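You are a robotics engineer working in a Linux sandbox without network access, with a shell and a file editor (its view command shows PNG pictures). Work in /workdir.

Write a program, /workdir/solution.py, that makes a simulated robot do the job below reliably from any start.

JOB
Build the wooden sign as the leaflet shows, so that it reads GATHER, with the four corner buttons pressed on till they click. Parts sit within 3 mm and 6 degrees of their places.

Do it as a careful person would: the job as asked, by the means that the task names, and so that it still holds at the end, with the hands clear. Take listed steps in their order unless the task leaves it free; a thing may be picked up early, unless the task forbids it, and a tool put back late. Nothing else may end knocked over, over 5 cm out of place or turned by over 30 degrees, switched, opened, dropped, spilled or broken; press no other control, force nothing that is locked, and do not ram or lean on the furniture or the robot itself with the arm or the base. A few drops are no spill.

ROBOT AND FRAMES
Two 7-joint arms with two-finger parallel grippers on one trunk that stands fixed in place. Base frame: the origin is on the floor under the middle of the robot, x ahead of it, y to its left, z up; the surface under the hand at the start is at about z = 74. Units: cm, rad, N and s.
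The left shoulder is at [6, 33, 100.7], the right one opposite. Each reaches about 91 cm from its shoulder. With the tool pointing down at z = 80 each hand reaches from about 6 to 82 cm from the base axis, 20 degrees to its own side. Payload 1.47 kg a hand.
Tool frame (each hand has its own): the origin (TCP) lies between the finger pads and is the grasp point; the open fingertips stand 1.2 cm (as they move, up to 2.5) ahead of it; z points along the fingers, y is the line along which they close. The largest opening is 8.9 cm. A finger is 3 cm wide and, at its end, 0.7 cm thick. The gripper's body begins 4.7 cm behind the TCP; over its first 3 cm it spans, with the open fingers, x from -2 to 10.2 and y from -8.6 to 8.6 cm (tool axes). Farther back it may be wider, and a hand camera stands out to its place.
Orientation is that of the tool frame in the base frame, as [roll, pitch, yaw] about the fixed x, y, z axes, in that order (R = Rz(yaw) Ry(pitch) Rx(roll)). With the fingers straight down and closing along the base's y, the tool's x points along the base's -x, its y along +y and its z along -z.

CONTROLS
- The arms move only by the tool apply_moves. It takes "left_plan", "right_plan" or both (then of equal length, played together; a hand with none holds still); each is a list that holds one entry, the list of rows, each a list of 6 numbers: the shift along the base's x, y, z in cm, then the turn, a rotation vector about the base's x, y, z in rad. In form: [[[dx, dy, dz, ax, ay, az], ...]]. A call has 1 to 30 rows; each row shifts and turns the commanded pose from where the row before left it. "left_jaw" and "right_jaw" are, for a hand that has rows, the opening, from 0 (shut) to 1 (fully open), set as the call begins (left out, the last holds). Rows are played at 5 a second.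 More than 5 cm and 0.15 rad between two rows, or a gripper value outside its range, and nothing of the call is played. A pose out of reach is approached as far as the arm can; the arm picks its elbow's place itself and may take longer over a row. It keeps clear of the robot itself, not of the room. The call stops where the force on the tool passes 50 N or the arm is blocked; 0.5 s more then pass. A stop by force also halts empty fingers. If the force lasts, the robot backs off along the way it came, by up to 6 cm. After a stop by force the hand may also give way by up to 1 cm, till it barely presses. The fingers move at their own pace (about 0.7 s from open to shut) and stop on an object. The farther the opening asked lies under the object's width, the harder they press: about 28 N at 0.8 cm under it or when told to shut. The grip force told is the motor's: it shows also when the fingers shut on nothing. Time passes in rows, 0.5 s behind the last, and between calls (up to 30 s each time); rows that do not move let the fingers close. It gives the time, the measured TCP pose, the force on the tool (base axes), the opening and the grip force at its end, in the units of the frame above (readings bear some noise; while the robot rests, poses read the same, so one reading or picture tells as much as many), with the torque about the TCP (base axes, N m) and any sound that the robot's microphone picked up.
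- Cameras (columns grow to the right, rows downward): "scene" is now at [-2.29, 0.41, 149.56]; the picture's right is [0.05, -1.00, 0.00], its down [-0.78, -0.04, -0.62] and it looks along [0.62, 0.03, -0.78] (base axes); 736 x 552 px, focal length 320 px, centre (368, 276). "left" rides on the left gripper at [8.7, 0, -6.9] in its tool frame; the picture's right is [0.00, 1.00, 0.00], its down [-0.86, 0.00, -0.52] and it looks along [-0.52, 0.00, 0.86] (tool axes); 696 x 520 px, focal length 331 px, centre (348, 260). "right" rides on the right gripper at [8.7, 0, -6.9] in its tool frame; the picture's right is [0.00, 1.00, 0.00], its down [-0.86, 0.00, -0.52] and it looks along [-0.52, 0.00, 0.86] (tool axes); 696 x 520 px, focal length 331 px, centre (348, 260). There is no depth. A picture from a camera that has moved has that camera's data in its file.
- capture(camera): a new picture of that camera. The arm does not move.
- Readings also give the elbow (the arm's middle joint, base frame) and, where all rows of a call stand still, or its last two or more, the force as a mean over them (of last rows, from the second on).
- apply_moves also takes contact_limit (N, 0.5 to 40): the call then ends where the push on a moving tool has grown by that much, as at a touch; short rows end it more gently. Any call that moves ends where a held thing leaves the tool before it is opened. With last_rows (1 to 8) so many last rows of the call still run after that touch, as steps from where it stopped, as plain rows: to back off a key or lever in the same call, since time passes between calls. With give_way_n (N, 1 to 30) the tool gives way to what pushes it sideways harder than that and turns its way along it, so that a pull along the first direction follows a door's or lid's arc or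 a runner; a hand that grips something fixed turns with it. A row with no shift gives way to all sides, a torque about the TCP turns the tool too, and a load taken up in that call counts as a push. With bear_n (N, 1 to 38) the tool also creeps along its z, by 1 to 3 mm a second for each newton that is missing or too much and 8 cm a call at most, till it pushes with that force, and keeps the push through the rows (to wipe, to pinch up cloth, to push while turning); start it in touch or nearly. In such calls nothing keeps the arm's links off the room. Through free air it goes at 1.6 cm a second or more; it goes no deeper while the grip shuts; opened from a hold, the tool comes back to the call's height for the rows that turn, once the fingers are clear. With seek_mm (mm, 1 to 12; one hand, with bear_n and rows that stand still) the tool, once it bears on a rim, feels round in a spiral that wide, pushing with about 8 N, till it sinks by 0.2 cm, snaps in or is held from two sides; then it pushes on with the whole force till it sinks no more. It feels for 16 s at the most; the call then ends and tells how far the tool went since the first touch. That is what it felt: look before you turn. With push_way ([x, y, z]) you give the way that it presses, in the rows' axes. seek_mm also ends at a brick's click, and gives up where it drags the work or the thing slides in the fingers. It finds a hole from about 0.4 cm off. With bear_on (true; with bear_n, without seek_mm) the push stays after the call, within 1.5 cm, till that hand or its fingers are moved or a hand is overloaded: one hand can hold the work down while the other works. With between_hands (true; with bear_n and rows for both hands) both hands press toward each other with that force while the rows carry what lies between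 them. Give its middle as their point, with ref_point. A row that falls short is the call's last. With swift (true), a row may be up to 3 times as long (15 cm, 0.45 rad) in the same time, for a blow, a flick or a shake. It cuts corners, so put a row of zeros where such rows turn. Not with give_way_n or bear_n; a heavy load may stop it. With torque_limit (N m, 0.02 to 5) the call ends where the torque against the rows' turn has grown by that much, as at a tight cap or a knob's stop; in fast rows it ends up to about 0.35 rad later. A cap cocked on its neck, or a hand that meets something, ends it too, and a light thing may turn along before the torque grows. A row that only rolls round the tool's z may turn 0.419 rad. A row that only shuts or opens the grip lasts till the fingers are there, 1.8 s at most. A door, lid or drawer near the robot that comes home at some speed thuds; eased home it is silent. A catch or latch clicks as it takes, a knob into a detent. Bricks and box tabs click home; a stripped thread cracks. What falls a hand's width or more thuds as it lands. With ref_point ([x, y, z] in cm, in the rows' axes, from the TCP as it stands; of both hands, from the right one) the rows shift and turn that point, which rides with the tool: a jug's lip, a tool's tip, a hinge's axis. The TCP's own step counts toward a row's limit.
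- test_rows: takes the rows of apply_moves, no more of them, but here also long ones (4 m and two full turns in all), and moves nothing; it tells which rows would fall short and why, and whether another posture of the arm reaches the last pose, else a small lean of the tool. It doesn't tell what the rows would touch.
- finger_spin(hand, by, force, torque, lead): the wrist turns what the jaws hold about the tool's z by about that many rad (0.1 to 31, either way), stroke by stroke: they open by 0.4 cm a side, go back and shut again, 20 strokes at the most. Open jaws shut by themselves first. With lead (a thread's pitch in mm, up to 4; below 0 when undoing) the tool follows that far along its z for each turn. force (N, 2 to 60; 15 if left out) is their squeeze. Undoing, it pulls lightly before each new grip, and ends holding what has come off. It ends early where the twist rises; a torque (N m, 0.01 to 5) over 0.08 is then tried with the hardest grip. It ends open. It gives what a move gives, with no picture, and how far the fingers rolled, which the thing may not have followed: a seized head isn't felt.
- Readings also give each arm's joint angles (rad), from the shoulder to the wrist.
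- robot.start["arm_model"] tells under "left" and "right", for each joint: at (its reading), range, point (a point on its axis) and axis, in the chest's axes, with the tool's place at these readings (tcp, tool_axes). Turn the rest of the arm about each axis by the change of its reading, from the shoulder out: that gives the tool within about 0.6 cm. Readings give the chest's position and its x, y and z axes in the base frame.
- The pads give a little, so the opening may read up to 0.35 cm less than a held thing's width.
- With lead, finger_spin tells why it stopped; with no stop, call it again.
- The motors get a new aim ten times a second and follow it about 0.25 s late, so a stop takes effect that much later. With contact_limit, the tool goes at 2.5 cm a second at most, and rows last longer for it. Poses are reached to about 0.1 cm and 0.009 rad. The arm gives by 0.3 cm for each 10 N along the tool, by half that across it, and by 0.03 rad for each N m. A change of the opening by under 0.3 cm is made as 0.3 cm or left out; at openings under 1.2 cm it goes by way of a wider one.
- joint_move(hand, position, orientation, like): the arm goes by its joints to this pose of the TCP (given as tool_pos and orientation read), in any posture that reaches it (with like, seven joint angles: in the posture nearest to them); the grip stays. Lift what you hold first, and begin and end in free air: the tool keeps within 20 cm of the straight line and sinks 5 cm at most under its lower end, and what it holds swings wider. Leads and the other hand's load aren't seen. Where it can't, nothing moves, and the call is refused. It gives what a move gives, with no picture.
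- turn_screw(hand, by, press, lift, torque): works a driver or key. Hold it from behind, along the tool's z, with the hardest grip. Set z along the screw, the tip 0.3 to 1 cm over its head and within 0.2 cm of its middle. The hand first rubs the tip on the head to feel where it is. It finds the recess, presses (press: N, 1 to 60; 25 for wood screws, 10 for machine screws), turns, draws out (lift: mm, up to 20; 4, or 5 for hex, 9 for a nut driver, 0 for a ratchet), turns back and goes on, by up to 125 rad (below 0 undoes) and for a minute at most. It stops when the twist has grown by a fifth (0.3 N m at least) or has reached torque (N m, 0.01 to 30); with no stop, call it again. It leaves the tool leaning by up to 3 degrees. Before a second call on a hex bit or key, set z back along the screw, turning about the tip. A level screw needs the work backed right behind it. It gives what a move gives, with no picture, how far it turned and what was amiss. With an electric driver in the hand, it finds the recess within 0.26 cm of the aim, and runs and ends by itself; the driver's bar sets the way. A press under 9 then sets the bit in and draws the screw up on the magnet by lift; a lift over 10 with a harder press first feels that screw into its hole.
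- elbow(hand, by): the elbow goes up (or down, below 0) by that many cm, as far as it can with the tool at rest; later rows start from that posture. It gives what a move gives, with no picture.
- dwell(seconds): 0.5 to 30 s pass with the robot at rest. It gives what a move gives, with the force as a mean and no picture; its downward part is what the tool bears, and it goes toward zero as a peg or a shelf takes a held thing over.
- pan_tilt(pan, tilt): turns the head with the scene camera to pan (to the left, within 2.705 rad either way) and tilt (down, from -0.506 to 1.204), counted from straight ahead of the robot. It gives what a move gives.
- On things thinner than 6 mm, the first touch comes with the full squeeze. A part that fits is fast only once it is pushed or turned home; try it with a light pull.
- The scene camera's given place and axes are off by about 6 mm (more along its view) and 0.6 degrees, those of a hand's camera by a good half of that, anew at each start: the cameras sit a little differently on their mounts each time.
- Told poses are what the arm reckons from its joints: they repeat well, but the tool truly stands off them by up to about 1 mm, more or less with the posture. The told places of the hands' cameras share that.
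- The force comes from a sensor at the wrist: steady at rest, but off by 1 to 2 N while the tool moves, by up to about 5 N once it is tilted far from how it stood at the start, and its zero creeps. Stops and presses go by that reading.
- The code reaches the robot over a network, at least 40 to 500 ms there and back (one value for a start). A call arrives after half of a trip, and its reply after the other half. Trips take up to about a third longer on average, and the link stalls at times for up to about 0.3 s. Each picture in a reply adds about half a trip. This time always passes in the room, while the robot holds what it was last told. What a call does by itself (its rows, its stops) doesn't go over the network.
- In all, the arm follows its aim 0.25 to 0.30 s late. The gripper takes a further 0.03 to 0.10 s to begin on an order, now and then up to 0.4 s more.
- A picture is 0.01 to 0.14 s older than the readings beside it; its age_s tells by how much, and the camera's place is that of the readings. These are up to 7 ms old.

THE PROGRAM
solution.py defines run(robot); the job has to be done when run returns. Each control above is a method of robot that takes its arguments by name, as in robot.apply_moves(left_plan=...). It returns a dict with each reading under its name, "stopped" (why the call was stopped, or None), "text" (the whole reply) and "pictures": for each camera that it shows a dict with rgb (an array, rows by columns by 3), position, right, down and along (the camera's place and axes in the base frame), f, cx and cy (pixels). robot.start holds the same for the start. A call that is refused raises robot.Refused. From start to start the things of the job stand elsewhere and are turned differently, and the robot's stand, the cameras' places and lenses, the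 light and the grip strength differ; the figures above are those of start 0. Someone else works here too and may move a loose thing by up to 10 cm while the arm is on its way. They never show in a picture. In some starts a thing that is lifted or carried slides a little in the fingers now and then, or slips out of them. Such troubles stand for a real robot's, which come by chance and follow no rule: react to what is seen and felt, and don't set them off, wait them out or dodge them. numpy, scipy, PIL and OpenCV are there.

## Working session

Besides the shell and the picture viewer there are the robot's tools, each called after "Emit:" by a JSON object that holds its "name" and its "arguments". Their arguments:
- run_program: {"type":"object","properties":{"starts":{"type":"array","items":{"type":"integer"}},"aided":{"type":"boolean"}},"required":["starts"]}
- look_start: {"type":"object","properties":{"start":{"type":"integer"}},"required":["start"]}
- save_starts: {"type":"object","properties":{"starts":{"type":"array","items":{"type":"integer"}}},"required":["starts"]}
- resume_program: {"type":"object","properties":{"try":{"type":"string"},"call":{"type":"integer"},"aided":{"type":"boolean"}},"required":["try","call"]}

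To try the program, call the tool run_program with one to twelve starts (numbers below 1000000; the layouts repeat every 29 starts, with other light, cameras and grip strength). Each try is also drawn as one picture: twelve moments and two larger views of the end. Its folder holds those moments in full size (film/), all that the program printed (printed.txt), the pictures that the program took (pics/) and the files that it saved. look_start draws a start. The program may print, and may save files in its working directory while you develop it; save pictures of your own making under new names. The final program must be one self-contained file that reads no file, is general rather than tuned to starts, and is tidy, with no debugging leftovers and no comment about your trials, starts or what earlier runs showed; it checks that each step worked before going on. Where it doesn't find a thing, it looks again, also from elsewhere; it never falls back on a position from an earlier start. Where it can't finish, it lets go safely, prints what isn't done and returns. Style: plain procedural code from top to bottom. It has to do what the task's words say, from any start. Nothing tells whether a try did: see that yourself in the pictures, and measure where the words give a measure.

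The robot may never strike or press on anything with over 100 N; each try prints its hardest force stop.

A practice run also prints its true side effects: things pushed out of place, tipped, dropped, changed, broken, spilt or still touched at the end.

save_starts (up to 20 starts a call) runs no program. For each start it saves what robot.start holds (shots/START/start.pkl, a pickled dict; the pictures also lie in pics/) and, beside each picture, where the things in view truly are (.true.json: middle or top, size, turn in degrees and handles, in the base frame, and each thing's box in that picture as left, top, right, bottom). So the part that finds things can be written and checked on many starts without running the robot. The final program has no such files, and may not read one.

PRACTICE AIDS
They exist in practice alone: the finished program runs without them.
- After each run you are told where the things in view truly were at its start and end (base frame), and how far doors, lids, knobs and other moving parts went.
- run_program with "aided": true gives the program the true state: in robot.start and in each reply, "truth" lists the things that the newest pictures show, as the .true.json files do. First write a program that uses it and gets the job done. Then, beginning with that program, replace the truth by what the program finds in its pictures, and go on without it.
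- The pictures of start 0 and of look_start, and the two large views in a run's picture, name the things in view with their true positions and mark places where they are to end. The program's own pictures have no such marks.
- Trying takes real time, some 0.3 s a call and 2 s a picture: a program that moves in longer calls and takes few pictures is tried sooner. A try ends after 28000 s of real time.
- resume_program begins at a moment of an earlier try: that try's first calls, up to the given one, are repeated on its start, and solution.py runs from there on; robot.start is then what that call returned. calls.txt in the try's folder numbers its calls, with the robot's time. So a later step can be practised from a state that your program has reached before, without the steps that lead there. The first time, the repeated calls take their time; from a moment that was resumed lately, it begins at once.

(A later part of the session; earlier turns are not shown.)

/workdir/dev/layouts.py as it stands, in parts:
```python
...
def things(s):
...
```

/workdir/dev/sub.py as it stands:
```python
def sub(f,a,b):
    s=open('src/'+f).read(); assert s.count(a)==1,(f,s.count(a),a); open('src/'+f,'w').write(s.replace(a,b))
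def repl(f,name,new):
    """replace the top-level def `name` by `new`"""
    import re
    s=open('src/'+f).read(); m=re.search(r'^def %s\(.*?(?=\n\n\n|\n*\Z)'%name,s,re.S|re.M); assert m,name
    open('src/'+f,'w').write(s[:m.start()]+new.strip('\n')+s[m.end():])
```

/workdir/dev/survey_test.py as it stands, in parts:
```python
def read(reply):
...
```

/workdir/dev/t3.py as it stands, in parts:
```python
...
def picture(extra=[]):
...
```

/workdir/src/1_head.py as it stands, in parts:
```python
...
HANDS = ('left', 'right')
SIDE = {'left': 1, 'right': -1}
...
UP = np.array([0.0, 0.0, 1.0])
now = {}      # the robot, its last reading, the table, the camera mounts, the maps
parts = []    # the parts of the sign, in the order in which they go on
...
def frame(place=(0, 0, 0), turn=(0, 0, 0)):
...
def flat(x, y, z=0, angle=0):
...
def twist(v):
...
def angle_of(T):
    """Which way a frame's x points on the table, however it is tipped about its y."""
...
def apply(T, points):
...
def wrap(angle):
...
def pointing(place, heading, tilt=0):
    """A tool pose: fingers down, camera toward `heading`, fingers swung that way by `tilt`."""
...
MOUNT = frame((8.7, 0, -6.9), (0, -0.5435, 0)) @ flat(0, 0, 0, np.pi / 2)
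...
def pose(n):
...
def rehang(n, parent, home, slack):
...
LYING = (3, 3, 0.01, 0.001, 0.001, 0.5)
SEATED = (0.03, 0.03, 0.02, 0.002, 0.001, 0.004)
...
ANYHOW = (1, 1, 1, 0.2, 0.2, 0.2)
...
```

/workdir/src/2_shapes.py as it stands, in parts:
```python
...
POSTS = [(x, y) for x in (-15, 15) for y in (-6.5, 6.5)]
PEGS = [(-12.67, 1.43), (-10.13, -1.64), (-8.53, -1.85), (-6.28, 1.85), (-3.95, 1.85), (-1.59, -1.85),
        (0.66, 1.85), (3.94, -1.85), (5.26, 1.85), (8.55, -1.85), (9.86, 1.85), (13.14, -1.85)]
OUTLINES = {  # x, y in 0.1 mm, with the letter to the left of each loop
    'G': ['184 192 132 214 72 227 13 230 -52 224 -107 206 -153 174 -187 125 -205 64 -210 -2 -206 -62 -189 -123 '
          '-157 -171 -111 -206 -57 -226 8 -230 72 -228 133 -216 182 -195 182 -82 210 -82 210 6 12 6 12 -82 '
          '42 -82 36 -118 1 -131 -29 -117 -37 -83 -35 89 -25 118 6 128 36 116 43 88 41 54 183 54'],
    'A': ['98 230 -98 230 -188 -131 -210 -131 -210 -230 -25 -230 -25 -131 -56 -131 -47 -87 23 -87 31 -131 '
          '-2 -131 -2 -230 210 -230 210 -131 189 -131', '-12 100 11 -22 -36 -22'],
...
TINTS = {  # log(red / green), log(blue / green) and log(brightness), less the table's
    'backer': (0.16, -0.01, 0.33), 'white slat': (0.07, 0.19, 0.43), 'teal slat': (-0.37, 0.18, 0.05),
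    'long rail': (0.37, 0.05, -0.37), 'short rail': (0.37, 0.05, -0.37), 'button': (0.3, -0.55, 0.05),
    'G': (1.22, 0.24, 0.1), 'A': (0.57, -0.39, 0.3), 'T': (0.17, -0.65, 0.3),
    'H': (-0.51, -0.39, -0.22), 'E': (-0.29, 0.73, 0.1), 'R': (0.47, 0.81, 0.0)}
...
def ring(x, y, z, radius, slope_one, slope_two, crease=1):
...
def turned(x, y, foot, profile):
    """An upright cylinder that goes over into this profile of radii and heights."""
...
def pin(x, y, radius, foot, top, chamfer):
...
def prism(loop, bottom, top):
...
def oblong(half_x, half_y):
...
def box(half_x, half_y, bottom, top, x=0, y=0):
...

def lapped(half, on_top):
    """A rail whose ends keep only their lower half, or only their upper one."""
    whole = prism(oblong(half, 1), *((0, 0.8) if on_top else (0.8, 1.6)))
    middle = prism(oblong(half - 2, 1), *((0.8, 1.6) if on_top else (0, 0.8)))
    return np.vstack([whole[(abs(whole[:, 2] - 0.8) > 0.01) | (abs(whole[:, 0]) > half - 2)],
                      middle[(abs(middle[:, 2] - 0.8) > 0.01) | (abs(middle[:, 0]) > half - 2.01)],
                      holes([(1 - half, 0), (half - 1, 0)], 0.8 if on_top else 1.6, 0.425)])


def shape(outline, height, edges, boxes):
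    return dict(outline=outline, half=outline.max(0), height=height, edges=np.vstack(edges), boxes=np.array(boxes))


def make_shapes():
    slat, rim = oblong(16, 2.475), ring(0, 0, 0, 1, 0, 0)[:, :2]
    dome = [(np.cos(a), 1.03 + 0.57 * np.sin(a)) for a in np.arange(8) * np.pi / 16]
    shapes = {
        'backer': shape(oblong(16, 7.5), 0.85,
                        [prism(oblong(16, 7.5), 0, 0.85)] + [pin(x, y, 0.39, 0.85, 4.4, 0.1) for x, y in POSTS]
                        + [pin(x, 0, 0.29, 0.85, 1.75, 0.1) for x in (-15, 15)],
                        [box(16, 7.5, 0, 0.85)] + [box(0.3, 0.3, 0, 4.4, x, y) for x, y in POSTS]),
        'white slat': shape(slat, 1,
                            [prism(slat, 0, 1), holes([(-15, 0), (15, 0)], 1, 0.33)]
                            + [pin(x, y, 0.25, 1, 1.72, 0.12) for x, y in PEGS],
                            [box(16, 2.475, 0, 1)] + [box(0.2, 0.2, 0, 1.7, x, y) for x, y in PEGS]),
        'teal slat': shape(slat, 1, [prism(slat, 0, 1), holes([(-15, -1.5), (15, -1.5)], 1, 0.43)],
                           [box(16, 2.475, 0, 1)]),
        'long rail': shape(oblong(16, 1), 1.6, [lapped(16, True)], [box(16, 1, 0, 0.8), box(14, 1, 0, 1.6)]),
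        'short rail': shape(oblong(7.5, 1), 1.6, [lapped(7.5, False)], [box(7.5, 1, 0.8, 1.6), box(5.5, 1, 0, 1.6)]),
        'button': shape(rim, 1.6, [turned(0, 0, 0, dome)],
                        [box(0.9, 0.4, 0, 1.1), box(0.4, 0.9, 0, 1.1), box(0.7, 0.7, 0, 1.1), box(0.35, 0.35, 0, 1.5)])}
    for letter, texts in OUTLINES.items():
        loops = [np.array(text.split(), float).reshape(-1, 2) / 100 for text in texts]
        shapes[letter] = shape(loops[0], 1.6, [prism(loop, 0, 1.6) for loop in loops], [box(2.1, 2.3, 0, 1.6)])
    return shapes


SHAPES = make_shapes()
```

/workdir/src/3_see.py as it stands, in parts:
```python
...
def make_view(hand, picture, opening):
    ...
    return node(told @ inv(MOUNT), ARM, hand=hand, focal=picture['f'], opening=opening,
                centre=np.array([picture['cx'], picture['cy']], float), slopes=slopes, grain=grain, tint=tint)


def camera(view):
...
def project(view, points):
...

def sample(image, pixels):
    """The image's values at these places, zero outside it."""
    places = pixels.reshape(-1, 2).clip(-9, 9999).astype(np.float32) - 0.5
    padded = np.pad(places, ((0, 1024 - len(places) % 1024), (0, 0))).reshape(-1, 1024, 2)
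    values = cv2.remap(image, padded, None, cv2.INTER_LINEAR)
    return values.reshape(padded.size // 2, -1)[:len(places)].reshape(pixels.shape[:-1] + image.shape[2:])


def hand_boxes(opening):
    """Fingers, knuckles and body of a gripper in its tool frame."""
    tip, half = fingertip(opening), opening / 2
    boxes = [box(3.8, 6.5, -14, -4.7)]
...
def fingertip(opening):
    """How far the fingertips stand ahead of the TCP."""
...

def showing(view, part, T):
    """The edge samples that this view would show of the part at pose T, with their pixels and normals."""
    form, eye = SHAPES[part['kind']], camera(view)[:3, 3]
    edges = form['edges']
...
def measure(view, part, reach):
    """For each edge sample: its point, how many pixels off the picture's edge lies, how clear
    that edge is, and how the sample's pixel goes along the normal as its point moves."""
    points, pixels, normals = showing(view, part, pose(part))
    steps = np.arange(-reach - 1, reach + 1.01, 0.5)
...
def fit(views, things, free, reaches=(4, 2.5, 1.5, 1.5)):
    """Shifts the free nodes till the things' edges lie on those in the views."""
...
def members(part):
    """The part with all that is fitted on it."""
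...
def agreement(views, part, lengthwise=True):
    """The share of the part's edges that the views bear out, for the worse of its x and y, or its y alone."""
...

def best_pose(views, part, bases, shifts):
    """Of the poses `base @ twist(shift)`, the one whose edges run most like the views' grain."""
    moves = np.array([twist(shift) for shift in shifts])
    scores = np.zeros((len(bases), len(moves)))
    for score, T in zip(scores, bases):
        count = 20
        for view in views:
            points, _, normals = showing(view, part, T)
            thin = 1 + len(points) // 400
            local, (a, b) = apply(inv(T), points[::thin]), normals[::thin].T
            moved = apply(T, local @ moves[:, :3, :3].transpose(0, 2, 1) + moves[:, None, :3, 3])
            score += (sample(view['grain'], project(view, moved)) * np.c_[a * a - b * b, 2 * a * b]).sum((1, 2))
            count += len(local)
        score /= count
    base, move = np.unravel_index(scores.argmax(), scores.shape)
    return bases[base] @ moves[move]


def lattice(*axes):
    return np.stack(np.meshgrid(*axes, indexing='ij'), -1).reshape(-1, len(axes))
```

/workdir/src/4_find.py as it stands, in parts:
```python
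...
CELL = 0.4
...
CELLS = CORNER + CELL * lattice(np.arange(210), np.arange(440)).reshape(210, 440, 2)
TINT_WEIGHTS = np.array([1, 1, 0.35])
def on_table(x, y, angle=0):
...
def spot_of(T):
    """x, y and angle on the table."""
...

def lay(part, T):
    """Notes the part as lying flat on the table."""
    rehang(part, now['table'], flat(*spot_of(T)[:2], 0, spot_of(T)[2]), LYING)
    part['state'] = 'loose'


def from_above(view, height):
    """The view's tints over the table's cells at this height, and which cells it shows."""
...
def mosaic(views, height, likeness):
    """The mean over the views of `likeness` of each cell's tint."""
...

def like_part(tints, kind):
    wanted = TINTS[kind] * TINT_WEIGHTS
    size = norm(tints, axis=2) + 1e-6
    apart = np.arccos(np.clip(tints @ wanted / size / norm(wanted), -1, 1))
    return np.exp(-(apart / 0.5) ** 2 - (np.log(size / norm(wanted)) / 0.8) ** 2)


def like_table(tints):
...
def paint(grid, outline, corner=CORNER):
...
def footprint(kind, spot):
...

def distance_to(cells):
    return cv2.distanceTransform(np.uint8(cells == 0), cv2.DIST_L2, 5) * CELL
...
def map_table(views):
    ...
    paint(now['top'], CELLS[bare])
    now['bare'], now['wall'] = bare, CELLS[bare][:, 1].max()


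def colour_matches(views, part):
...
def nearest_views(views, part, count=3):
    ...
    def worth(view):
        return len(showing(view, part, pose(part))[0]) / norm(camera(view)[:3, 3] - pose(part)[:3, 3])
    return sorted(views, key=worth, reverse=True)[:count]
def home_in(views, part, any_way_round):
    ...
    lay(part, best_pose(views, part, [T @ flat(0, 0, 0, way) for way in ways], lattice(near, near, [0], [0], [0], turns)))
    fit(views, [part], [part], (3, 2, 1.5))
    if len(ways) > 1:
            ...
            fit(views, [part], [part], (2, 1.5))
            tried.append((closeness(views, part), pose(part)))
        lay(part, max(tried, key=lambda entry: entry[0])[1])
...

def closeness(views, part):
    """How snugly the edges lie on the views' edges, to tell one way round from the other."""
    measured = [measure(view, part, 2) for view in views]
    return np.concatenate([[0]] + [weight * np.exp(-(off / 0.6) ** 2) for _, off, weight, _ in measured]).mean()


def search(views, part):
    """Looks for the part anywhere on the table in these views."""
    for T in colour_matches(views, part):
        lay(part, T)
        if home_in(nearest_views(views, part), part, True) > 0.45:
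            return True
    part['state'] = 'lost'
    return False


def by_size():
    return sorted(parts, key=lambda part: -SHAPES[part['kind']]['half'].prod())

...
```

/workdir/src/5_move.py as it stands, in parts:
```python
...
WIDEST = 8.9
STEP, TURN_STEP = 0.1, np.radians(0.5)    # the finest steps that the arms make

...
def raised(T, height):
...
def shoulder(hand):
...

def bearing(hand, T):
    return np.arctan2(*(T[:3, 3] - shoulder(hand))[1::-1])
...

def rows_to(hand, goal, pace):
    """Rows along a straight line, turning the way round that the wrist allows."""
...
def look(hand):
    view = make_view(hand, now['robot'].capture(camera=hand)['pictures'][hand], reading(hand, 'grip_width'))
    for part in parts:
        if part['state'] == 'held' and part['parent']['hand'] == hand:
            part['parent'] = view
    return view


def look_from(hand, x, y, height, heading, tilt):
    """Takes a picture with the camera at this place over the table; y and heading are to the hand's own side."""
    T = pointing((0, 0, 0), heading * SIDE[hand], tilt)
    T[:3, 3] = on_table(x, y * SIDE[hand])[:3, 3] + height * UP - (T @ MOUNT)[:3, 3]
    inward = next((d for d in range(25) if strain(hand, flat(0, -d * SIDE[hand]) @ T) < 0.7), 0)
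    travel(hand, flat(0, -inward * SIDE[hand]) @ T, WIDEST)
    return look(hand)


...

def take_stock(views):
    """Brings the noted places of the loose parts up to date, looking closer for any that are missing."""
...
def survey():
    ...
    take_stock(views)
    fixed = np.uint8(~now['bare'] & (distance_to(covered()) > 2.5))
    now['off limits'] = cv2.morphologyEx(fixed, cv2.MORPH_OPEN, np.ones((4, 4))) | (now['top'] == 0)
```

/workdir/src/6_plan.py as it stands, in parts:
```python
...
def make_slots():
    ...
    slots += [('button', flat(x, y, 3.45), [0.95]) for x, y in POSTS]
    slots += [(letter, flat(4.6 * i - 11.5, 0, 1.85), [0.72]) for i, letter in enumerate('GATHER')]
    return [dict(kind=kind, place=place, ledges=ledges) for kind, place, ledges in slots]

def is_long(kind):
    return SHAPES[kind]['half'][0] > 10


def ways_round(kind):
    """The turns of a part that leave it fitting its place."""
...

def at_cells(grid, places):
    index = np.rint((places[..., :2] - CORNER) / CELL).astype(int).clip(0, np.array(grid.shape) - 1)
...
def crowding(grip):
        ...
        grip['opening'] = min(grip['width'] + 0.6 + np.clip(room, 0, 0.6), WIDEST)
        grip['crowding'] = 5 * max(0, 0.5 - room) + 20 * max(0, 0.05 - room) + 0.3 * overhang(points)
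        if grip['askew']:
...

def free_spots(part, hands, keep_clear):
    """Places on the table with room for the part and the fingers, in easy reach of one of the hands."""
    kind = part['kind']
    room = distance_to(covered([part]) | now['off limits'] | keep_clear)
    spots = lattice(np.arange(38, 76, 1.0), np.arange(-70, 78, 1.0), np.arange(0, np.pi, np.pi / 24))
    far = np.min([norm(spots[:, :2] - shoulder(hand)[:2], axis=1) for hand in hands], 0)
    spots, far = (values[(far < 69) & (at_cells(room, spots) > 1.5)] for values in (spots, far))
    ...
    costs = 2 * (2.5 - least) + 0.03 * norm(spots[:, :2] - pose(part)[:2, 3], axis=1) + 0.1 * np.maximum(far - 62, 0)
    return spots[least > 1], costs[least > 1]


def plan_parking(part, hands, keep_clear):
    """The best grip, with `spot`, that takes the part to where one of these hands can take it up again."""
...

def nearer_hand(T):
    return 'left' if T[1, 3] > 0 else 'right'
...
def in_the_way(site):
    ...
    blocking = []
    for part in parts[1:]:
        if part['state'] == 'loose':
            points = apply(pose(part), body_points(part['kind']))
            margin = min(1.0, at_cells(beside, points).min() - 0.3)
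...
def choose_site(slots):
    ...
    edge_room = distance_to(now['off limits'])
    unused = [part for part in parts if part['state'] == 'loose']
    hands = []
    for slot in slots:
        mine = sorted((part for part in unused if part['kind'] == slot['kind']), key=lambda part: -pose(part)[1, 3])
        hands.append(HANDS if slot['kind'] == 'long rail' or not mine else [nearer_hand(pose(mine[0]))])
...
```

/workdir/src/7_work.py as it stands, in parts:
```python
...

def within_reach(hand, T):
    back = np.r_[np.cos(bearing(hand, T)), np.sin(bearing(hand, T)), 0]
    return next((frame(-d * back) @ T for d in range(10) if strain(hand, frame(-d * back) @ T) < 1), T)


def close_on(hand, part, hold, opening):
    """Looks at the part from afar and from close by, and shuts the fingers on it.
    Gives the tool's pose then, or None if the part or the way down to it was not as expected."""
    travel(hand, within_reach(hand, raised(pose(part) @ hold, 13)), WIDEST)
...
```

```bash
cd /workdir; grep -c "NOT SEATED" runs/016_*/dbg.txt | tr '\n' ' '; cp -r src /tmp/src_016; cat > /tmp/e1.py <<'E'
exec(open('dev/sub.py').read())
# ---- shapes: holes on the undersides
repl('2_shapes.py','holes','''
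def holes(places, radius, bottom=None, top=None):
    """The rims of holes that open at these heights of an underside and a top."""
    return np.vstack([ring(x, y, z, radius, np.pi, slope) for x, y in places
                      for z, slope in ((bottom, -np.pi / 2), (top, np.pi / 2)) if z is not None])
''')
sub('2_shapes.py',"holes([(1 - half, 0), (half - 1, 0)], 0.8 if on_top else 1.6, 0.425)])","holes([(1 - half, 0), (half - 1, 0)], 0.425, *lap)])")
sub('2_shapes.py',"""    whole = prism(oblong(half, 1), *((0, 0.8) if on_top else (0.8, 1.6)))
    middle = prism(oblong(half - 2, 1), *((0.8, 1.6) if on_top else (0, 0.8)))
""","""    whole, middle = prism(oblong(half, 1), *lap), prism(oblong(half - 2, 1), *rest)
""")
sub('2_shapes.py','''def lapped(half, on_top):
    """A rail whose ends keep only their lower half, or only their upper one."""''','''def lapped(half, lap, rest):
    """A rail whose ends keep only the heights `lap` and lack the `rest`."""''')
repl('2_shapes.py','shape','''
def shape(outline, height, edges, boxes):
    return dict(outline=outline, half=outline.max(0), height=height, edges=np.vstack(edges), boxes=np.array(boxes),
                size=np.r_[outline.max(0), height / 2], middle=flat(0, 0, height / 2))
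''')
repl('2_shapes.py','make_shapes','''
def make_shapes():
    slat, rim = oblong(16, 2.475), ring(0, 0, 0, 1, 0, 0)[:, :2]
    dome = [(np.cos(a), 1.03 + 0.57 * np.sin(a)) for a in np.arange(8) * np.pi / 16]
    shapes = {
        'backer': shape(oblong(16, 7.5), 0.85,
                        [prism(oblong(16, 7.5), 0, 0.85)] + [pin(x, y, 0.39, 0.85, 4.4, 0.1) for x, y in POSTS]
                        + [pin(x, 0, 0.29, 0.85, 1.75, 0.1) for x in (-15, 15)],
                        [box(16, 7.5, 0, 0.85)] + [box(0.3, 0.3, 0, 4.4, x, y) for x, y in POSTS]),
        'white slat': shape(slat, 1,
                            [prism(slat, 0, 1), holes([(-15, 0), (15, 0)], 0.33, 0, 1)]
                            + [pin(x, y, 0.25, 1, 1.72, 0.12) for x, y in PEGS],
                            [box(16, 2.475, 0, 1)] + [box(0.2, 0.2, 0, 1.7, x, y) for x, y in PEGS]),
        'teal slat': shape(slat, 1, [prism(slat, 0, 1), holes([(-15, -1.5), (15, -1.5)], 0.43, top=1)],
                           [box(16, 2.475, 0, 1)]),
        'long rail': shape(oblong(16, 1), 1.6, [lapped(16, (0, 0.8), (0.8, 1.6))],
                           [box(16, 1, 0, 0.8), box(14, 1, 0, 1.6)]),
        'short rail': shape(oblong(7.5, 1), 1.6, [lapped(7.5, (0.8, 1.6), (0, 0.8))],
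                            [box(7.5, 1, 0.8, 1.6), box(5.5, 1, 0, 1.6)]),
        'button': shape(rim, 1.6, [turned(0, 0, 0, dome), holes([(0, 0)], 0.42, 0)],
                        [box(0.9, 0.4, 0, 1.1), box(0.4, 0.9, 0, 1.1), box(0.7, 0.7, 0, 1.1), box(0.35, 0.35, 0, 1.5)])}
    for i, (letter, texts) in enumerate(OUTLINES.items()):
        loops = [np.array(text.split(), float).reshape(-1, 2) / 100 for text in texts]
        sockets = holes(np.subtract(PEGS[2 * i:2 * i + 2], (LETTER_PLACES[i], 0)), 0.29, 0)
        shapes[letter] = shape(loops[0], 1.6, [prism(loop, 0, 1.6) for loop in loops] + [sockets], [box(2.1, 2.3, 0, 1.6)])
    return shapes
''')
sub('2_shapes.py',"OUTLINES = {","LETTER_PLACES = 4.6 * np.arange(6) - 11.5\nOUTLINES = {")
sub('2_shapes.py',"SHAPES = make_shapes()\n",'''SHAPES = make_shapes()


def is_long(kind):
    return SHAPES[kind]['half'][0] > 10


def in_state(*states):
    return [part for part in parts if part['state'] in states]
''')
sub('6_plan.py','''def is_long(kind):
    return SHAPES[kind]['half'][0] > 10


''','')
sub('6_plan.py',"[(letter, flat(4.6 * i - 11.5, 0, 1.85), [0.72]) for i, letter in enumerate('GATHER')]","[(letter, flat(x, 0, 1.85), [0.72]) for letter, x in zip('GATHER', LETTER_PLACES)]")
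# ---- seeing
sub('3_see.py',"""centre=np.array([picture['cx'], picture['cy']], float), slopes=slopes, grain=grain, tint=tint)""",
"""centre=np.array([picture['cx'], picture['cy']], float),
                slopes=np.float16(slopes), grain=np.float16(grain), tint=np.float16(tint))""")
repl('3_see.py','sample','''
def sample(image, pixels):
    """The image's values at these places, zero outside it."""
    places = pixels.reshape(-1, 2).clip(-9, 9999) - 0.5
    low = places.min(0, initial=9999).clip(0, np.subtract(image.shape[1::-1], 1)).astype(int)
    high = np.maximum(places.max(0, initial=0).astype(int), low) + 2
    window = image[low[1]:high[1], low[0]:high[0]].astype(np.float32, copy=False)
    padded = np.pad(np.float32(places - low), ((0, 1024 - len(places) % 1024), (0, 0))).reshape(-1, 1024, 2)
    values = cv2.remap(window, padded, None, cv2.INTER_LINEAR)
    return values.reshape(padded.size // 2, -1)[:len(places)].reshape(pixels.shape[:-1] + image.shape[2:])
''')
sub('3_see.py','''def showing(view, part, T):
    """The edge samples that this view would show of the part at pose T, with their pixels and normals."""
    form, eye = SHAPES[part['kind']], camera(view)[:3, 3]''','''def showing(view, part):
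    """The edge samples that this view should show of the part, with their pixels and normals."""
    form, T, eye = SHAPES[part['kind']], pose(part), camera(view)[:3, 3]''')
sub('3_see.py',"showing(view, part, pose(part))","showing(view, part)")
repl('3_see.py','best_pose','''
def best_pose(views, part, bases, shifts):
    """Of the poses `base @ twist(shift)`, the one whose edges run most like the views' grain."""
    moves = np.array([twist(shift) for shift in shifts])
    scores = np.zeros((len(bases), len(moves)))
    for score, T in zip(scores, bases):
        rehang(part, None, T, LYING)
        count = 20
        for view in views:
            points, _, normals = map(np.vstack, zip(*[showing(view, member) for member in members(part)]))
            thin = 1 + len(points) // 400
            local, (a, b) = apply(inv(T), points[::thin]), normals[::thin].T
            moved = apply(T, local @ moves[:, :3, :3].transpose(0, 2, 1) + moves[:, None, :3, 3])
            score += (sample(view['grain'], project(view, moved)) * np.c_[a * a - b * b, 2 * a * b]).sum((1, 2))
            count += len(local)
        score /= count
    base, move = np.unravel_index(scores.argmax(), scores.shape)
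    return bases[base] @ moves[move]
''')
# ---- finding
repl('4_find.py','lay','''
def lay(part, T):
    """Notes the part as lying flat on the table, and the backer with its lower edge toward the robot."""
    x, y, angle = spot_of(T)
    rehang(part, now['table'], flat(x, y, 0, angle % np.pi - np.pi if part['kind'] == 'backer' else angle), LYING)
    part['state'] = 'loose'
''')
repl('4_find.py','like_part','''
def like_part(tints, kind):
    wanted = TINTS[kind] * TINT_WEIGHTS
    size = norm(tints, axis=-1) + 1e-6
    apart = np.arccos(np.clip(tints @ wanted / size / norm(wanted), -1, 1))
    return np.exp(-(apart / 0.5) ** 2 - (np.log(size / norm(wanted)) / 0.8) ** 2)
''')
repl('4_find.py','covered','''
def covered(things, but=None):
    """The cells under these parts."""
    grid = np.zeros(CELLS.shape[:2], np.uint8)
    for part in things:
        if part is not but:
            paint(grid, footprint(part['kind'], spot_of(pose(part))))
    return grid
''')
sub('4_find.py','''    kind = part['kind']
    evidence = mosaic(views, SHAPES[kind]['height'] - 0.2, lambda tints: like_part(tints, kind))
    evidence *= (distance_to(covered([part])) > 0.5) & (distance_to(now['top']) < 2)
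''','''    kind, height = part['kind'], SHAPES[part['kind']]['height'] - 0.2
    if len(members(part)) > 1:
        kind, height = 'white slat', 1.8
    evidence = mosaic(views, height, lambda tints: like_part(tints, kind))
    evidence *= (distance_to(covered(in_state('loose'), part)) > 0.5) & (distance_to(now['top']) < 2)
''')
sub('4_find.py',"len(showing(view, part, pose(part))[0])","len(showing(view, part)[0])")
sub('4_find.py',"    fit(views, [part], [part], (3, 2, 1.5))","    fit(views, members(part), [part], (3, 2, 1.5))")
repl('4_find.py','closeness','''
def closeness(views, part):
    """How many more of the edge samples lie snugly on the views' edges than not."""
    measured = [measure(view, part, 2) for view in views]
    return sum((np.minimum(3 * weight, 1) * np.exp(-(off / 0.7) ** 2) - 0.45).sum() for _, off, weight, _ in measured)
''')
repl('4_find.py','search','''
def search(views, part):
    """Looks for the part lying flat anywhere on the table in these views."""
    last = pose(part)
    for T in colour_matches(views, part):
        lay(part, T)
        if home_in(nearest_views(views, part), part, True) > 0.45:
            return True
    lay(part, last)
    part['state'] = 'lost'
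    return False
''')
open('src/4_find.py','a').write('''# ---------------------------------------------------------------- finding a part that has fallen

QUARTER_TURNS = [frame(turn=turn) for turn in Rotation.create_group('O').as_rotvec()]
UNKNOWN = 0.75    # the worth of a pixel at which the part may be hidden, against 1 where its colour shows


def alike(part):
    """The known parts that have about this one's colour."""
    return [other for other in in_state('loose', 'placed', 'astray')
            if other is not part and like_part(TINTS[other['kind']] * TINT_WEIGHTS, part['kind']) > 0.1]


def stray_places(views, part):
    """The places at which the part's colour shows at any height without a known part to explain it."""
    evidence = np.max([mosaic(views, height, lambda tints: like_part(tints, part['kind'])) for height in (1, 2.6, 4.2)], 0)
    evidence *= (distance_to(covered(alike(part))) > 0.9) & (now['off limits'] == 0)
    evidence = cv2.GaussianBlur(evidence ** 2, (0, 0), 0.5 * SHAPES[part['kind']]['half'][0] / CELL)
    places = []
    for _ in range(3):
        places.append(CELLS[np.unravel_index(evidence.argmax(), evidence.shape)])
        evidence[norm(CELLS - places[-1], axis=2) < 7] = 0
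    return places


def worth_map(view, part):
    """For each pixel, how much better than an unknown one it suits the part."""
    solids = [(pose(other), corners) for other in alike(part) for corners in SHAPES[other['kind']]['boxes']]
    unknown = np.zeros(view['tint'].shape[:2], np.uint8)
    for T, corners in solids + [(pose(view), corners) for corners in hand_boxes(view['opening'])[1:]]:
        pixels = project(view, apply(T, lattice(*corners.T))).clip(-9999, 9999)
        cv2.fillConvexPoly(unknown, cv2.convexHull(np.int32(pixels)), 1)
    unknown = cv2.dilate(unknown, np.ones((7, 7)))
    tints = (np.float32(view['tint']) - now['table tint'][view['hand']]) * TINT_WEIGHTS
    coloured = np.uint8((like_part(tints, part['kind']) > 0.15) & (unknown == 0))
    coloured = cv2.morphologyEx(coloured, cv2.MORPH_OPEN, np.ones((5, 5)))
    apart = cv2.distanceTransform(1 - coloured, cv2.DIST_L2, 5)
    return np.float32(np.maximum(1 - np.sqrt(np.clip((apart - 1) / 50, 0, 1)), UNKNOWN * unknown) - UNKNOWN)


def colour_poses(views, part, place):
    """The poses near this place that keep the part best within its colour, found by a random climb."""
    form, count = SHAPES[part['kind']], 1000
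    cloud = apply(inv(form['middle']), np.random.permutation(form['edges'])[:100, :3])
    maps = [worth_map(view, part) for view in views]

    def worth(turns, middles):
        points = cloud @ turns.as_matrix().transpose(0, 2, 1) + middles[:, None]
        sunk = np.maximum(pose(now['table'])[2, 3] - points[..., 2].min(1), 0)
        return np.mean([sample(image, project(view, points)).mean(1) for view, image in zip(views, maps)], 0) - 0.2 * sunk

    spread = (np.pi, 0.1 if form['half'][0] > 7 else np.pi / 2, np.pi)
    turns = Rotation.from_euler('xyz', np.random.uniform(-1, 1, (count, 3)) * spread)
    middles = on_table(*place)[:3, 3] + np.random.uniform((-6, -6, 1), (6, 6, 4), (count, 3))
    worths = worth(turns, middles)
    arms = norm(np.tile(form['size'], (3, 1)) * (1 - np.eye(3)), axis=1)
    for step in np.geomspace(1.2, 0.04, 120):
        new_turns = turns * Rotation.from_rotvec(np.random.randn(len(worths), 3) * step / arms)
        new_middles = middles + np.random.randn(len(worths), 3) * step
        better = worth(new_turns, new_middles) > worths
        turns = Rotation.from_quat(np.where(better[:, None], new_turns.as_quat(), turns.as_quat()))
        middles = np.where(better[:, None], new_middles, middles)
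        worths = worth(turns, middles)
        best = np.argsort(-worths)[:int(len(worths) * 0.975)]
        turns, middles, worths = turns[best], middles[best], worths[best]
    return [frame(middle, turn) for middle, turn in zip(middles[worths > 0.03], turns.as_rotvec()[worths > 0.03])]


def fit_anyhow(views, part, place):
    """Finds the part near this place in whatever way it lies; it is astray unless it lies flat and face up."""
    form, tried = SHAPES[part['kind']], []
    ways = [Q for Q in QUARTER_TURNS if abs(abs(Q[:3, :3]) @ form['size'] - form['size']).max() < 0.25]
    part['state'] = 'astray'
    for T in colour_poses(views, part, place)[:72 // len(ways)]:
        for Q in ways:
            rehang(part, None, T @ Q @ inv(form['middle']), ANYHOW)
            fit(views, [part], [part], (6, 4, 2.5, 1.5))
            tried.append((closeness(views, part), pose(part)))
    if tried:
        rehang(part, None, max(tried, key=lambda entry: entry[0])[1], ANYHOW)
        fit(views, [part], [part], (2, 1.5))
    if not tried or agreement(views, part) < 0.5:
        part['state'] = 'lost'
    elif misfit(part, on_table(*spot_of(pose(part)))) < 0.35 and pose(part)[2, 2] > 0.9:
        lay(part, pose(part))
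    return part['state'] != 'lost'


''')
E
python /tmp/e1.py; tail -c 300 src/3_see.py | cat -A | tail -4; cat dev/mk.sh
```

```text
runs/016_start0/dbg.txt:0 runs/016_start10/dbg.txt:0 runs/016_start11/dbg.txt:0 runs/016_start12/dbg.txt:0 runs/016_start14/dbg.txt:0 runs/016_start24/dbg.txt:0 runs/016_start27/dbg.txt:0 runs/016_start4/dbg.txt:0 runs/016_start5/dbg.txt:0 runs/016_start6/dbg.txt:0 runs/016_start8/dbg.txt:0 runs/016_start9/dbg.txt:0 def lattice(*axes):$
    return np.stack(np.meshgrid(*axes, indexing='ij'), -1).reshape(-1, len(axes))$
$
$
cd /workdir; cat src/[1-7]_*.py > solution.py; [ "$1" = final ] || cat dev/debug.py >> solution.py; python -m py_compile solution.py && wc -l solution.py
```

```bash
cd /workdir; cat > /tmp/e2.py <<'E'
exec(open('dev/sub.py').read())
import re
def cut(f,name):
    s=open('src/'+f).read(); m=re.search(r'^def %s\(.*?\n\n\n'%name,s,re.S|re.M); open('src/'+f,'w').write(s[:m.start()]+s[m.end():]); return m.group(0)
s=open('src/4_find.py').read(); assert '\n\n\n# ---------------------------------------------------------------- finding a part that' in s
t=cut('7_work.py','misfit'); open('src/2_shapes.py','a').write(t)
t=cut('6_plan.py','at_cells'); sub('4_find.py','def distance_to(',t+'def distance_to(')
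t=cut('6_plan.py','nearer_hand'); sub('5_move.py','def bearing(',t+'def bearing(')
cut('7_work.py','within_reach')
sub('4_find.py',"    now['bare'], now['wall'] = bare, CELLS[bare][:, 1].max()","    now['bare'], now['wall'] = bare, CELLS[bare][:, 1].max()\n    now['off limits'] = now['keep clear'] = np.uint8(now['top'] == 0)")
sub('4_find.py',"    if not tried or agreement(views, part) < 0.5:","    if not tried or agreement(views, part) < 0.5 or at_cells(now['off limits'], pose(part)[:3, 3]):")
sub('5_move.py',"STEP, TURN_STEP =","TOUCH = 12    # N; a push that tells of a touch even with the tool tilted far\nSTEP, TURN_STEP =")
sub('5_move.py','def rows_to(','''def within_reach(hand, T):
    """The pose, drawn toward the shoulder and away from the wall as far as the arm needs."""
    back = np.array([np.cos(bearing(hand, T)), np.sin(bearing(hand, T)), 0])
    shifts = [frame(-d * way) for d in range(25) for way in (back, np.array([0, SIDE[hand], 0]))]
    return next((shift @ T for shift in shifts if strain(hand, shift @ T) < 0.7), T)


def rows_to(''')
repl('5_move.py','look_from','''
def look_from(hand, x, y, height, heading, tilt):
    """Takes a picture with the camera at this place over the table; y and heading are to the hand's own side."""
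    T = pointing((0, 0, 0), heading * SIDE[hand], tilt)
    T[:3, 3] = on_table(x, y * SIDE[hand])[:3, 3] + height * UP - (T @ MOUNT)[:3, 3]
    travel(hand, within_reach(hand, T), WIDEST)
    return look(hand)
''')
repl('5_move.py','take_stock','''
def examine(part, place):
    """Looks at this place from four sides; tells whether the part lies there."""
    hand, views = nearer_hand(on_table(*place)), []
    spot = on_table(*place, bearing(hand, on_table(*place)))
    for heading in (-2, -0.7, 0.7, 2):
        poses = [spot @ frame(turn=(0, -tilt, 0)) @ pointing((0, 0, 14), heading) @ flat(6, 0) for tilt in (0, 0.3, 0.6)]
        T = next((T for T in poses if strain(hand, T) < 0.7), within_reach(hand, poses[int(place[0] > 70) * 2]))
        if strain(hand, T) < np.inf:
            travel(hand, T, WIDEST)
            views.append(look(hand))
    rest(hand)
    return len(views) > 1 and fit_anyhow(views, part, place)


def hunt(views, part):
    """Examines the place where the part was last noted, and then those where its colour shows."""
    last = pose(part)
    places = [place for place in [last[:2, 3]] + stray_places(views, part) if at_cells(now['top'], place)]
    if not any(examine(part, place) for place in places):
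        lay(part, last)
        part['state'] = 'lost'


def take_stock(views, doubted=None):
    """Brings the noted places of the loose parts up to date, looking closer for any that is missing or doubted."""
    for part in by_size():
        if part['state'] == 'loose' and home_in(nearest_views(views, part), part, False) < 0.45:
            part['state'] = 'lost'
    for again in (False, True):
        if again and in_state('lost'):
            views = views + tour(CLOSER)
        for part in by_size():
            if part['state'] == 'lost':
                search(views, part)
        for part in parts[1:]:
            if part['state'] == 'lost' or part is doubted and not again:
                hunt(views, part)
''')
sub('5_move.py',"distance_to(covered()) > 2.5","distance_to(covered(in_state('loose', 'astray'))) > 2.5")
# ---- planning
sub('6_plan.py',"""    for part in parts:
        if part is not but and part['state'] in ('loose', 'placed') and len(points):""","""    for part in in_state('loose', 'placed'):
        if part is not but and len(points):""")
repl('6_plan.py','grips','''
def grip_choices(kind):
    """Rows of how far along the part, which way round, how far tilted and how far askew the fingers may take it."""
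    if is_long(kind):
        return lattice(np.arange(-10, 10.1), (0, np.pi), (0, 0.3), [0])
    tilts = (0, 0.25, 0.5, 0.7, 0.9, 1.05)
    if kind == 'short rail':
        return lattice((-4, -2, 0, 2, 4), (0, np.pi), tilts, np.arange(-4, 5) * np.pi / 12)
    rows = lattice((-0.8, 0, 0.8), (0, np.pi), tilts, np.arange(-6, 6) * np.pi / 12)
    return rows[(rows[:, 0] == 0) | (rows[:, 2] == 0)]


def grips(part):
    """The ways in which a hand can take the part as it lies, the best first. A grip is askew
    if the closing fingers have to swing the part round; such a one only serves to fetch it."""
    kind, T, found = part['kind'], pose(part), []
    half = SHAPES[kind]['half']
    for offset, heading, tilt, skew in grip_choices(kind):
        pivot = flat(offset if kind == 'short rail' else 0, 0)
        held, hold = pivot @ flat(0, 0, 0, skew) @ inv(pivot), grip_pose(kind, offset, heading, tilt)
        askew, width = bool(skew) and kind != 'button', 2 * half[1]
        cost = 2 * tilt + abs(offset) / half[0] * 1.3 + part['failures'] * np.random.rand() / 2
        if askew and kind in OUTLINES:
            width, cost = 2 * half @ (abs(np.sin(skew)), np.cos(skew)), cost + 2 + abs(np.sin(2 * skew))
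        elif askew:
            width, cost = width / np.cos(skew) + 2.3 * abs(np.tan(skew)), cost + 2 + abs(skew)
        for hand in HANDS:
            effort = max(strain(hand, T @ held @ hold), strain(hand, raised(T @ held @ hold, CARRY)))
            if effort < np.inf:
                found.append(dict(part=part, hand=hand, held=held, hold=hold, askew=askew, width=width, cost=cost + effort))
    return sorted(found, key=lambda grip: grip['cost'])
''')
sub('6_plan.py',"5 * max(0, 0.5 - room) + 20 * max(0, 0.05 - room) + 0.3 * overhang(points)","5 * max(0, 0.5 - room) + 0.3 * overhang(points) if room > 0 else np.inf")
sub('6_plan.py',"""    for part in parts:
        if part['kind'] == slot['kind'] and part['state'] == 'loose':
            for grip in grips(part, HANDS):
                for way in ways_round(slot['kind']):
                    place = slot['place'] @ flat(0, 0, 0, way)
                    effort = strain(grip['hand'], pose(backer) @ place @ grip['hold'])
                    if effort < np.inf and not grip['askew']:
                        options.append((grip['cost'] + effort + 0.3 * np.random.rand() * part['failures'], grip, place))
""","""    for part in in_state('loose'):
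        if part['kind'] == slot['kind']:
            for grip in grips(part):
                for way in ways_round(slot['kind']):
                    place = slot['place'] @ flat(0, 0, 0, way)
                    effort = strain(grip['hand'], pose(backer) @ place @ grip['hold'])
                    if effort < np.inf and not grip['askew']:
                        options.append((grip['cost'] + effort, grip, place))
""")
sub('6_plan.py',"def free_spots(part, hands, keep_clear):","def free_spots(part, hands):")
sub('6_plan.py',"distance_to(covered([part]) | now['off limits'] | keep_clear)","distance_to(covered(in_state('loose', 'astray'), part) | now['off limits'] | now['keep clear'])")
sub('6_plan.py',"""    return spots[least > 1], costs[least > 1]
""","""    costs = np.where(least > 1, costs + 0.3 * np.random.rand(len(costs)), np.inf)
    best = np.argsort(costs)[:min(np.isfinite(costs).sum(), 3000):10]
    return [(costs[i], on_table(*spots[i, :2], spots[i, 2] + way)) for i in best for way in (0, np.pi)]
""")
sub('6_plan.py','''"""Places on the table with room for the part and the fingers, in easy reach of one of the hands."""''','''"""Costs and poses of places with room for the part and the fingers, in easy reach of one of the hands."""''')
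repl('6_plan.py','plan_parking','''
def plan_parking(part, hands):
    """The best grip, with `spot`, that takes the part to where one of these hands can take it up again."""
    spots = free_spots(part, hands)
    best, least = None, 15
    for grip in grips(part):
        for cost, spot in spots:
            if grip['cost'] + cost >= least or grip['cost'] + cost + crowding(grip) >= least:
                break
            cost += grip['cost'] + crowding(grip) + strain(grip['hand'], spot @ grip['hold'])
            cost += 0.1 * abs(wrap(angle_of(spot) - angle_of(pose(part))))
            if cost < least:
                best, least = dict(grip, spot=spot), cost
    return best


def plan_nudge(part):
    """A hand, a pose for its shut fingertips on the part's top, and a shift into the open or toward the robot."""
    kind, T, options = part['kind'], pose(part), []
    body = apply(T, body_points(kind))
    for offset, heading, tilt in lattice(np.arange(-2, 3) * (SHAPES[kind]['half'][0] // 4),
                                         np.arange(16) * np.pi / 8, (0, 0.4, 0.8, 1.1)):
        lowest = (-1.5 * (tilt > 0), 0, fingertip(0))
        at = T @ pointing((offset, 0, SHAPES[kind]['height']), heading, tilt) @ inv(frame(lowest))
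        for hand in HANDS:
            if strain(hand, at) < np.inf and gap(apply(at, hand_points(0)), part) > 0.05:
                options.append((strain(hand, at) + tilt + abs(offset) / 4, hand, at))
    if not options:
        return None
    _, hand, at = min(options, key=lambda option: option[0])

    def merit(shift):
        room = min(gap(body + shift, part), 2) + 5 * min(gap(body + shift / 4, part), 0) - overhang(body + shift)
        return room - 0.4 * max(norm((at[:3, 3] + shift - shoulder(hand))[:2]) - 66, 0) - strain(hand, frame(shift) @ at)

    shifts = [3.5 * np.array([np.cos(angle), np.sin(angle), 0]) for angle in np.arange(24) * np.pi / 12]
    return hand, at, max(shifts, key=merit)


def stray_grips(part):
    """The ways in which a hand can take a part that lies on its side, on its face or on other things."""
    kind, form, found = part['kind'], SHAPES[part['kind']], []
    middle, spins = pose(part) @ form['middle'], [0]
    if kind == 'button':
        spins = np.arange(4) * np.pi / 8 if abs(middle[2, 2]) > 0.95 else [np.arctan2(middle[2, 1], middle[2, 0])]
    offsets = np.arange(-4, 5) * form['half'][0] / 6.5 if form['half'][0] > 7 else (-0.7, 0, 0.7)
    tilts = (-0.3, 0, 0.3) if form['half'][0] > 7 else (-0.6, -0.3, 0, 0.3, 0.6, 0.9, 1.05)
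    for lying in [middle @ flat(0, 0, 0, spin) @ Q for spin in spins for Q in QUARTER_TURNS]:
        half = form['size'] @ abs(np.rint(inv(middle) @ lying)[:3, :3]) if kind != 'button' else form['size']
        if lying[2, 2] < 0.65 or half[1] > 3:
            continue
        for offset, tilt, shallow in lattice(offsets, tilts, (0, 0.3)):
            lift = max(0.6 * np.cos(tilt) + 1.5 * abs(np.sin(tilt)) + 0.35 - half[2], 0) + shallow
            at = lying @ pointing((offset, 0, lift), 0, tilt) @ flat(0, 0, 0.6 - fingertip(2 * half[1]))
            hand = min(HANDS, key=lambda hand: strain(hand, at) + 0.01 * (hand != nearer_hand(at)))
            if strain(hand, at) < np.inf:
                points = apply(at, hand_points(2 * half[1] + 0.8))
                room = min(gap(points, part), 3 * (points[:, 2].min() - pose(now['table'])[2, 3]))
                cost = strain(hand, at) + 0.3 * abs(tilt) + abs(offset) / half[0] + 2 * shallow + 3 * max(0.5 - room, 0)
                if room > 0:
                    found.append(dict(part=part, hand=hand, at=at, up=lying[:3, 2], width=2 * half[1],
                                      opening=2 * half[1] + 0.8 + min(room, 1),
                                      cost=cost + part['failures'] * np.random.rand() / 4))
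    return found


def plan_righting(part):
    """The grip, with `goal` for the tool, that sets a fallen part down in the open as nearly face up as it can."""
    form, options = SHAPES[part['kind']], []
    angles = lattice(np.arange(-7, 8) * 0.15, np.arange(-4, 8) * 0.15)
    leans = np.array([frame(turn=(side, 0, 0)) @ pointing((0, 0, 0), 0, tilt) for side, tilt in angles])
    for grip in stray_grips(part):
        turned_parts = leans @ inv(grip['at']) @ pose(part)
        underside = (turned_parts[:, 2, :3] @ form['edges'][:, :3].T).min(1) + turned_parts[:, 2, 3]
        floor = np.minimum((leans[:, 2, :3] @ hand_points(grip['width'] + 0.8).T).min(1) - 0.1, underside)
        middles = (turned_parts @ form['middle'])[:, :3, 3]
        costs = 3 * np.arccos(turned_parts[:, 2, 2].clip(-1, 1)) + 0.3 * (underside - floor) + abs(angles) @ (0.4, 0.2)
        costs[(underside - floor > 1.5) | (middles[:, 2] - floor > 3.2)] = np.inf
        i = costs.argmin()
        options.append((grip['cost'] + costs[i], grip, flat(*-middles[i, :2], -floor[i]) @ leans[i]))
    best, least = None, 30
    spots = {hand: free_spots(part, [hand]) for hand in HANDS}
    for cost, grip, hold in sorted(options, key=lambda option: option[0])[:30]:
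        for spot_cost, spot in spots[grip['hand']]:
            total = cost + spot_cost / 2 + strain(grip['hand'], spot @ hold) + strain(grip['hand'], raised(spot @ hold, 8))
            if total < least:
                points = apply(spot @ hold, hand_points(grip['width'] + 0.8))
                if gap(points, part) > 0.5 and overhang(points) == 0:
                    best, least = dict(grip, goal=spot @ hold), total
    return best
''')
sub('6_plan.py',"""    for part in parts[1:]:
        if part['state'] == 'loose':
            points""","""    for part in in_state('loose'):
        if part is not parts[0]:
            points""")
sub('6_plan.py',"""    unused = [part for part in parts if part['state'] == 'loose']
    hands = []""","""    hands = []""")
sub('6_plan.py',"for part in unused if","for part in in_state('loose') if")
E
python /tmp/e2.py; grep -n "^def \|^# ---" src/6_plan.py src/7_work.py | cut -c1-110; tail -c 100 src/2_shapes.py | cat -A | tail -3
```

```text
src/6_plan.py:1:# ---------------------------------------------------------------- planning grips and places
src/6_plan.py:6:def make_slots():
src/6_plan.py:18:def ways_round(kind):
src/6_plan.py:25:def grip_pose(kind, offset, heading, tilt):
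src/6_plan.py:33:def hand_points(opening):
src/6_plan.py:42:def gap(points, but):
src/6_plan.py:54:def body_points(kind, step=1.2):
src/6_plan.py:59:def overhang(points):
src/6_plan.py:65:def grip_choices(kind):
src/6_plan.py:76:def grips(part):
src/6_plan.py:97:def crowding(grip):
src/6_plan.py:112:def letting_go(grip, seat):
src/6_plan.py:118:def plan_fitting(slot):
src/6_plan.py:138:def free_spots(part, hands):
src/6_plan.py:156:def plan_parking(part, hands):
src/6_plan.py:171:def plan_nudge(part):
src/6_plan.py:194:def stray_grips(part):
src/6_plan.py:221:def plan_righting(part):
src/6_plan.py:247:def swept(start, end):
src/6_plan.py:255:def in_the_way(site):
src/6_plan.py:269:def choose_site(slots):
src/7_work.py:1:# ---------------------------------------------------------------- taking, carrying and puttin
src/7_work.py:3:def close_on(hand, part, hold, opening):
src/7_work.py:25:def pick_up(grip):
src/7_work.py:41:def holding(grip):
src/7_work.py:45:def carry(grip, goal):
src/7_work.py:65:def put_down(grip, spot):
src/7_work.py:85:def let_go(grip):
src/7_work.py:89:def tidy_up(grip):
src/7_work.py:107:def park(part, hands):
src/7_work.py:119:# ---------------------------------------------------------------- bringing the backer withi
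src/7_work.py:121:def draw_backer(site):
src/7_work.py:141:def prepare_site(slots):
src/7_work.py:165:# ---------------------------------------------------------------- fitting a part to the sig
src/7_work.py:167:def seat_of(grip):
src/7_work.py:174:def watch(grip):
src/7_work.py:187:def study(grip):
src/7_work.py:197:def correction(hand, part, goal):
src/7_work.py:209:def line_up(grip, height):
src/7_work.py:223:def height_of(grip):
src/7_work.py:227:def sink(grip, ledges):
src/7_work.py:243:def press(grip, along, force):
src/7_work.py:256:def sits_well(grip):
src/7_work.py:266:def put_on(grip, slot):
src/7_work.py:301:def fill(slot):
src/7_work.py:320:def run(robot):
    return norm(apply(pose(part), corners) - apply(goal, corners), axis=1).max()$
$
$
```

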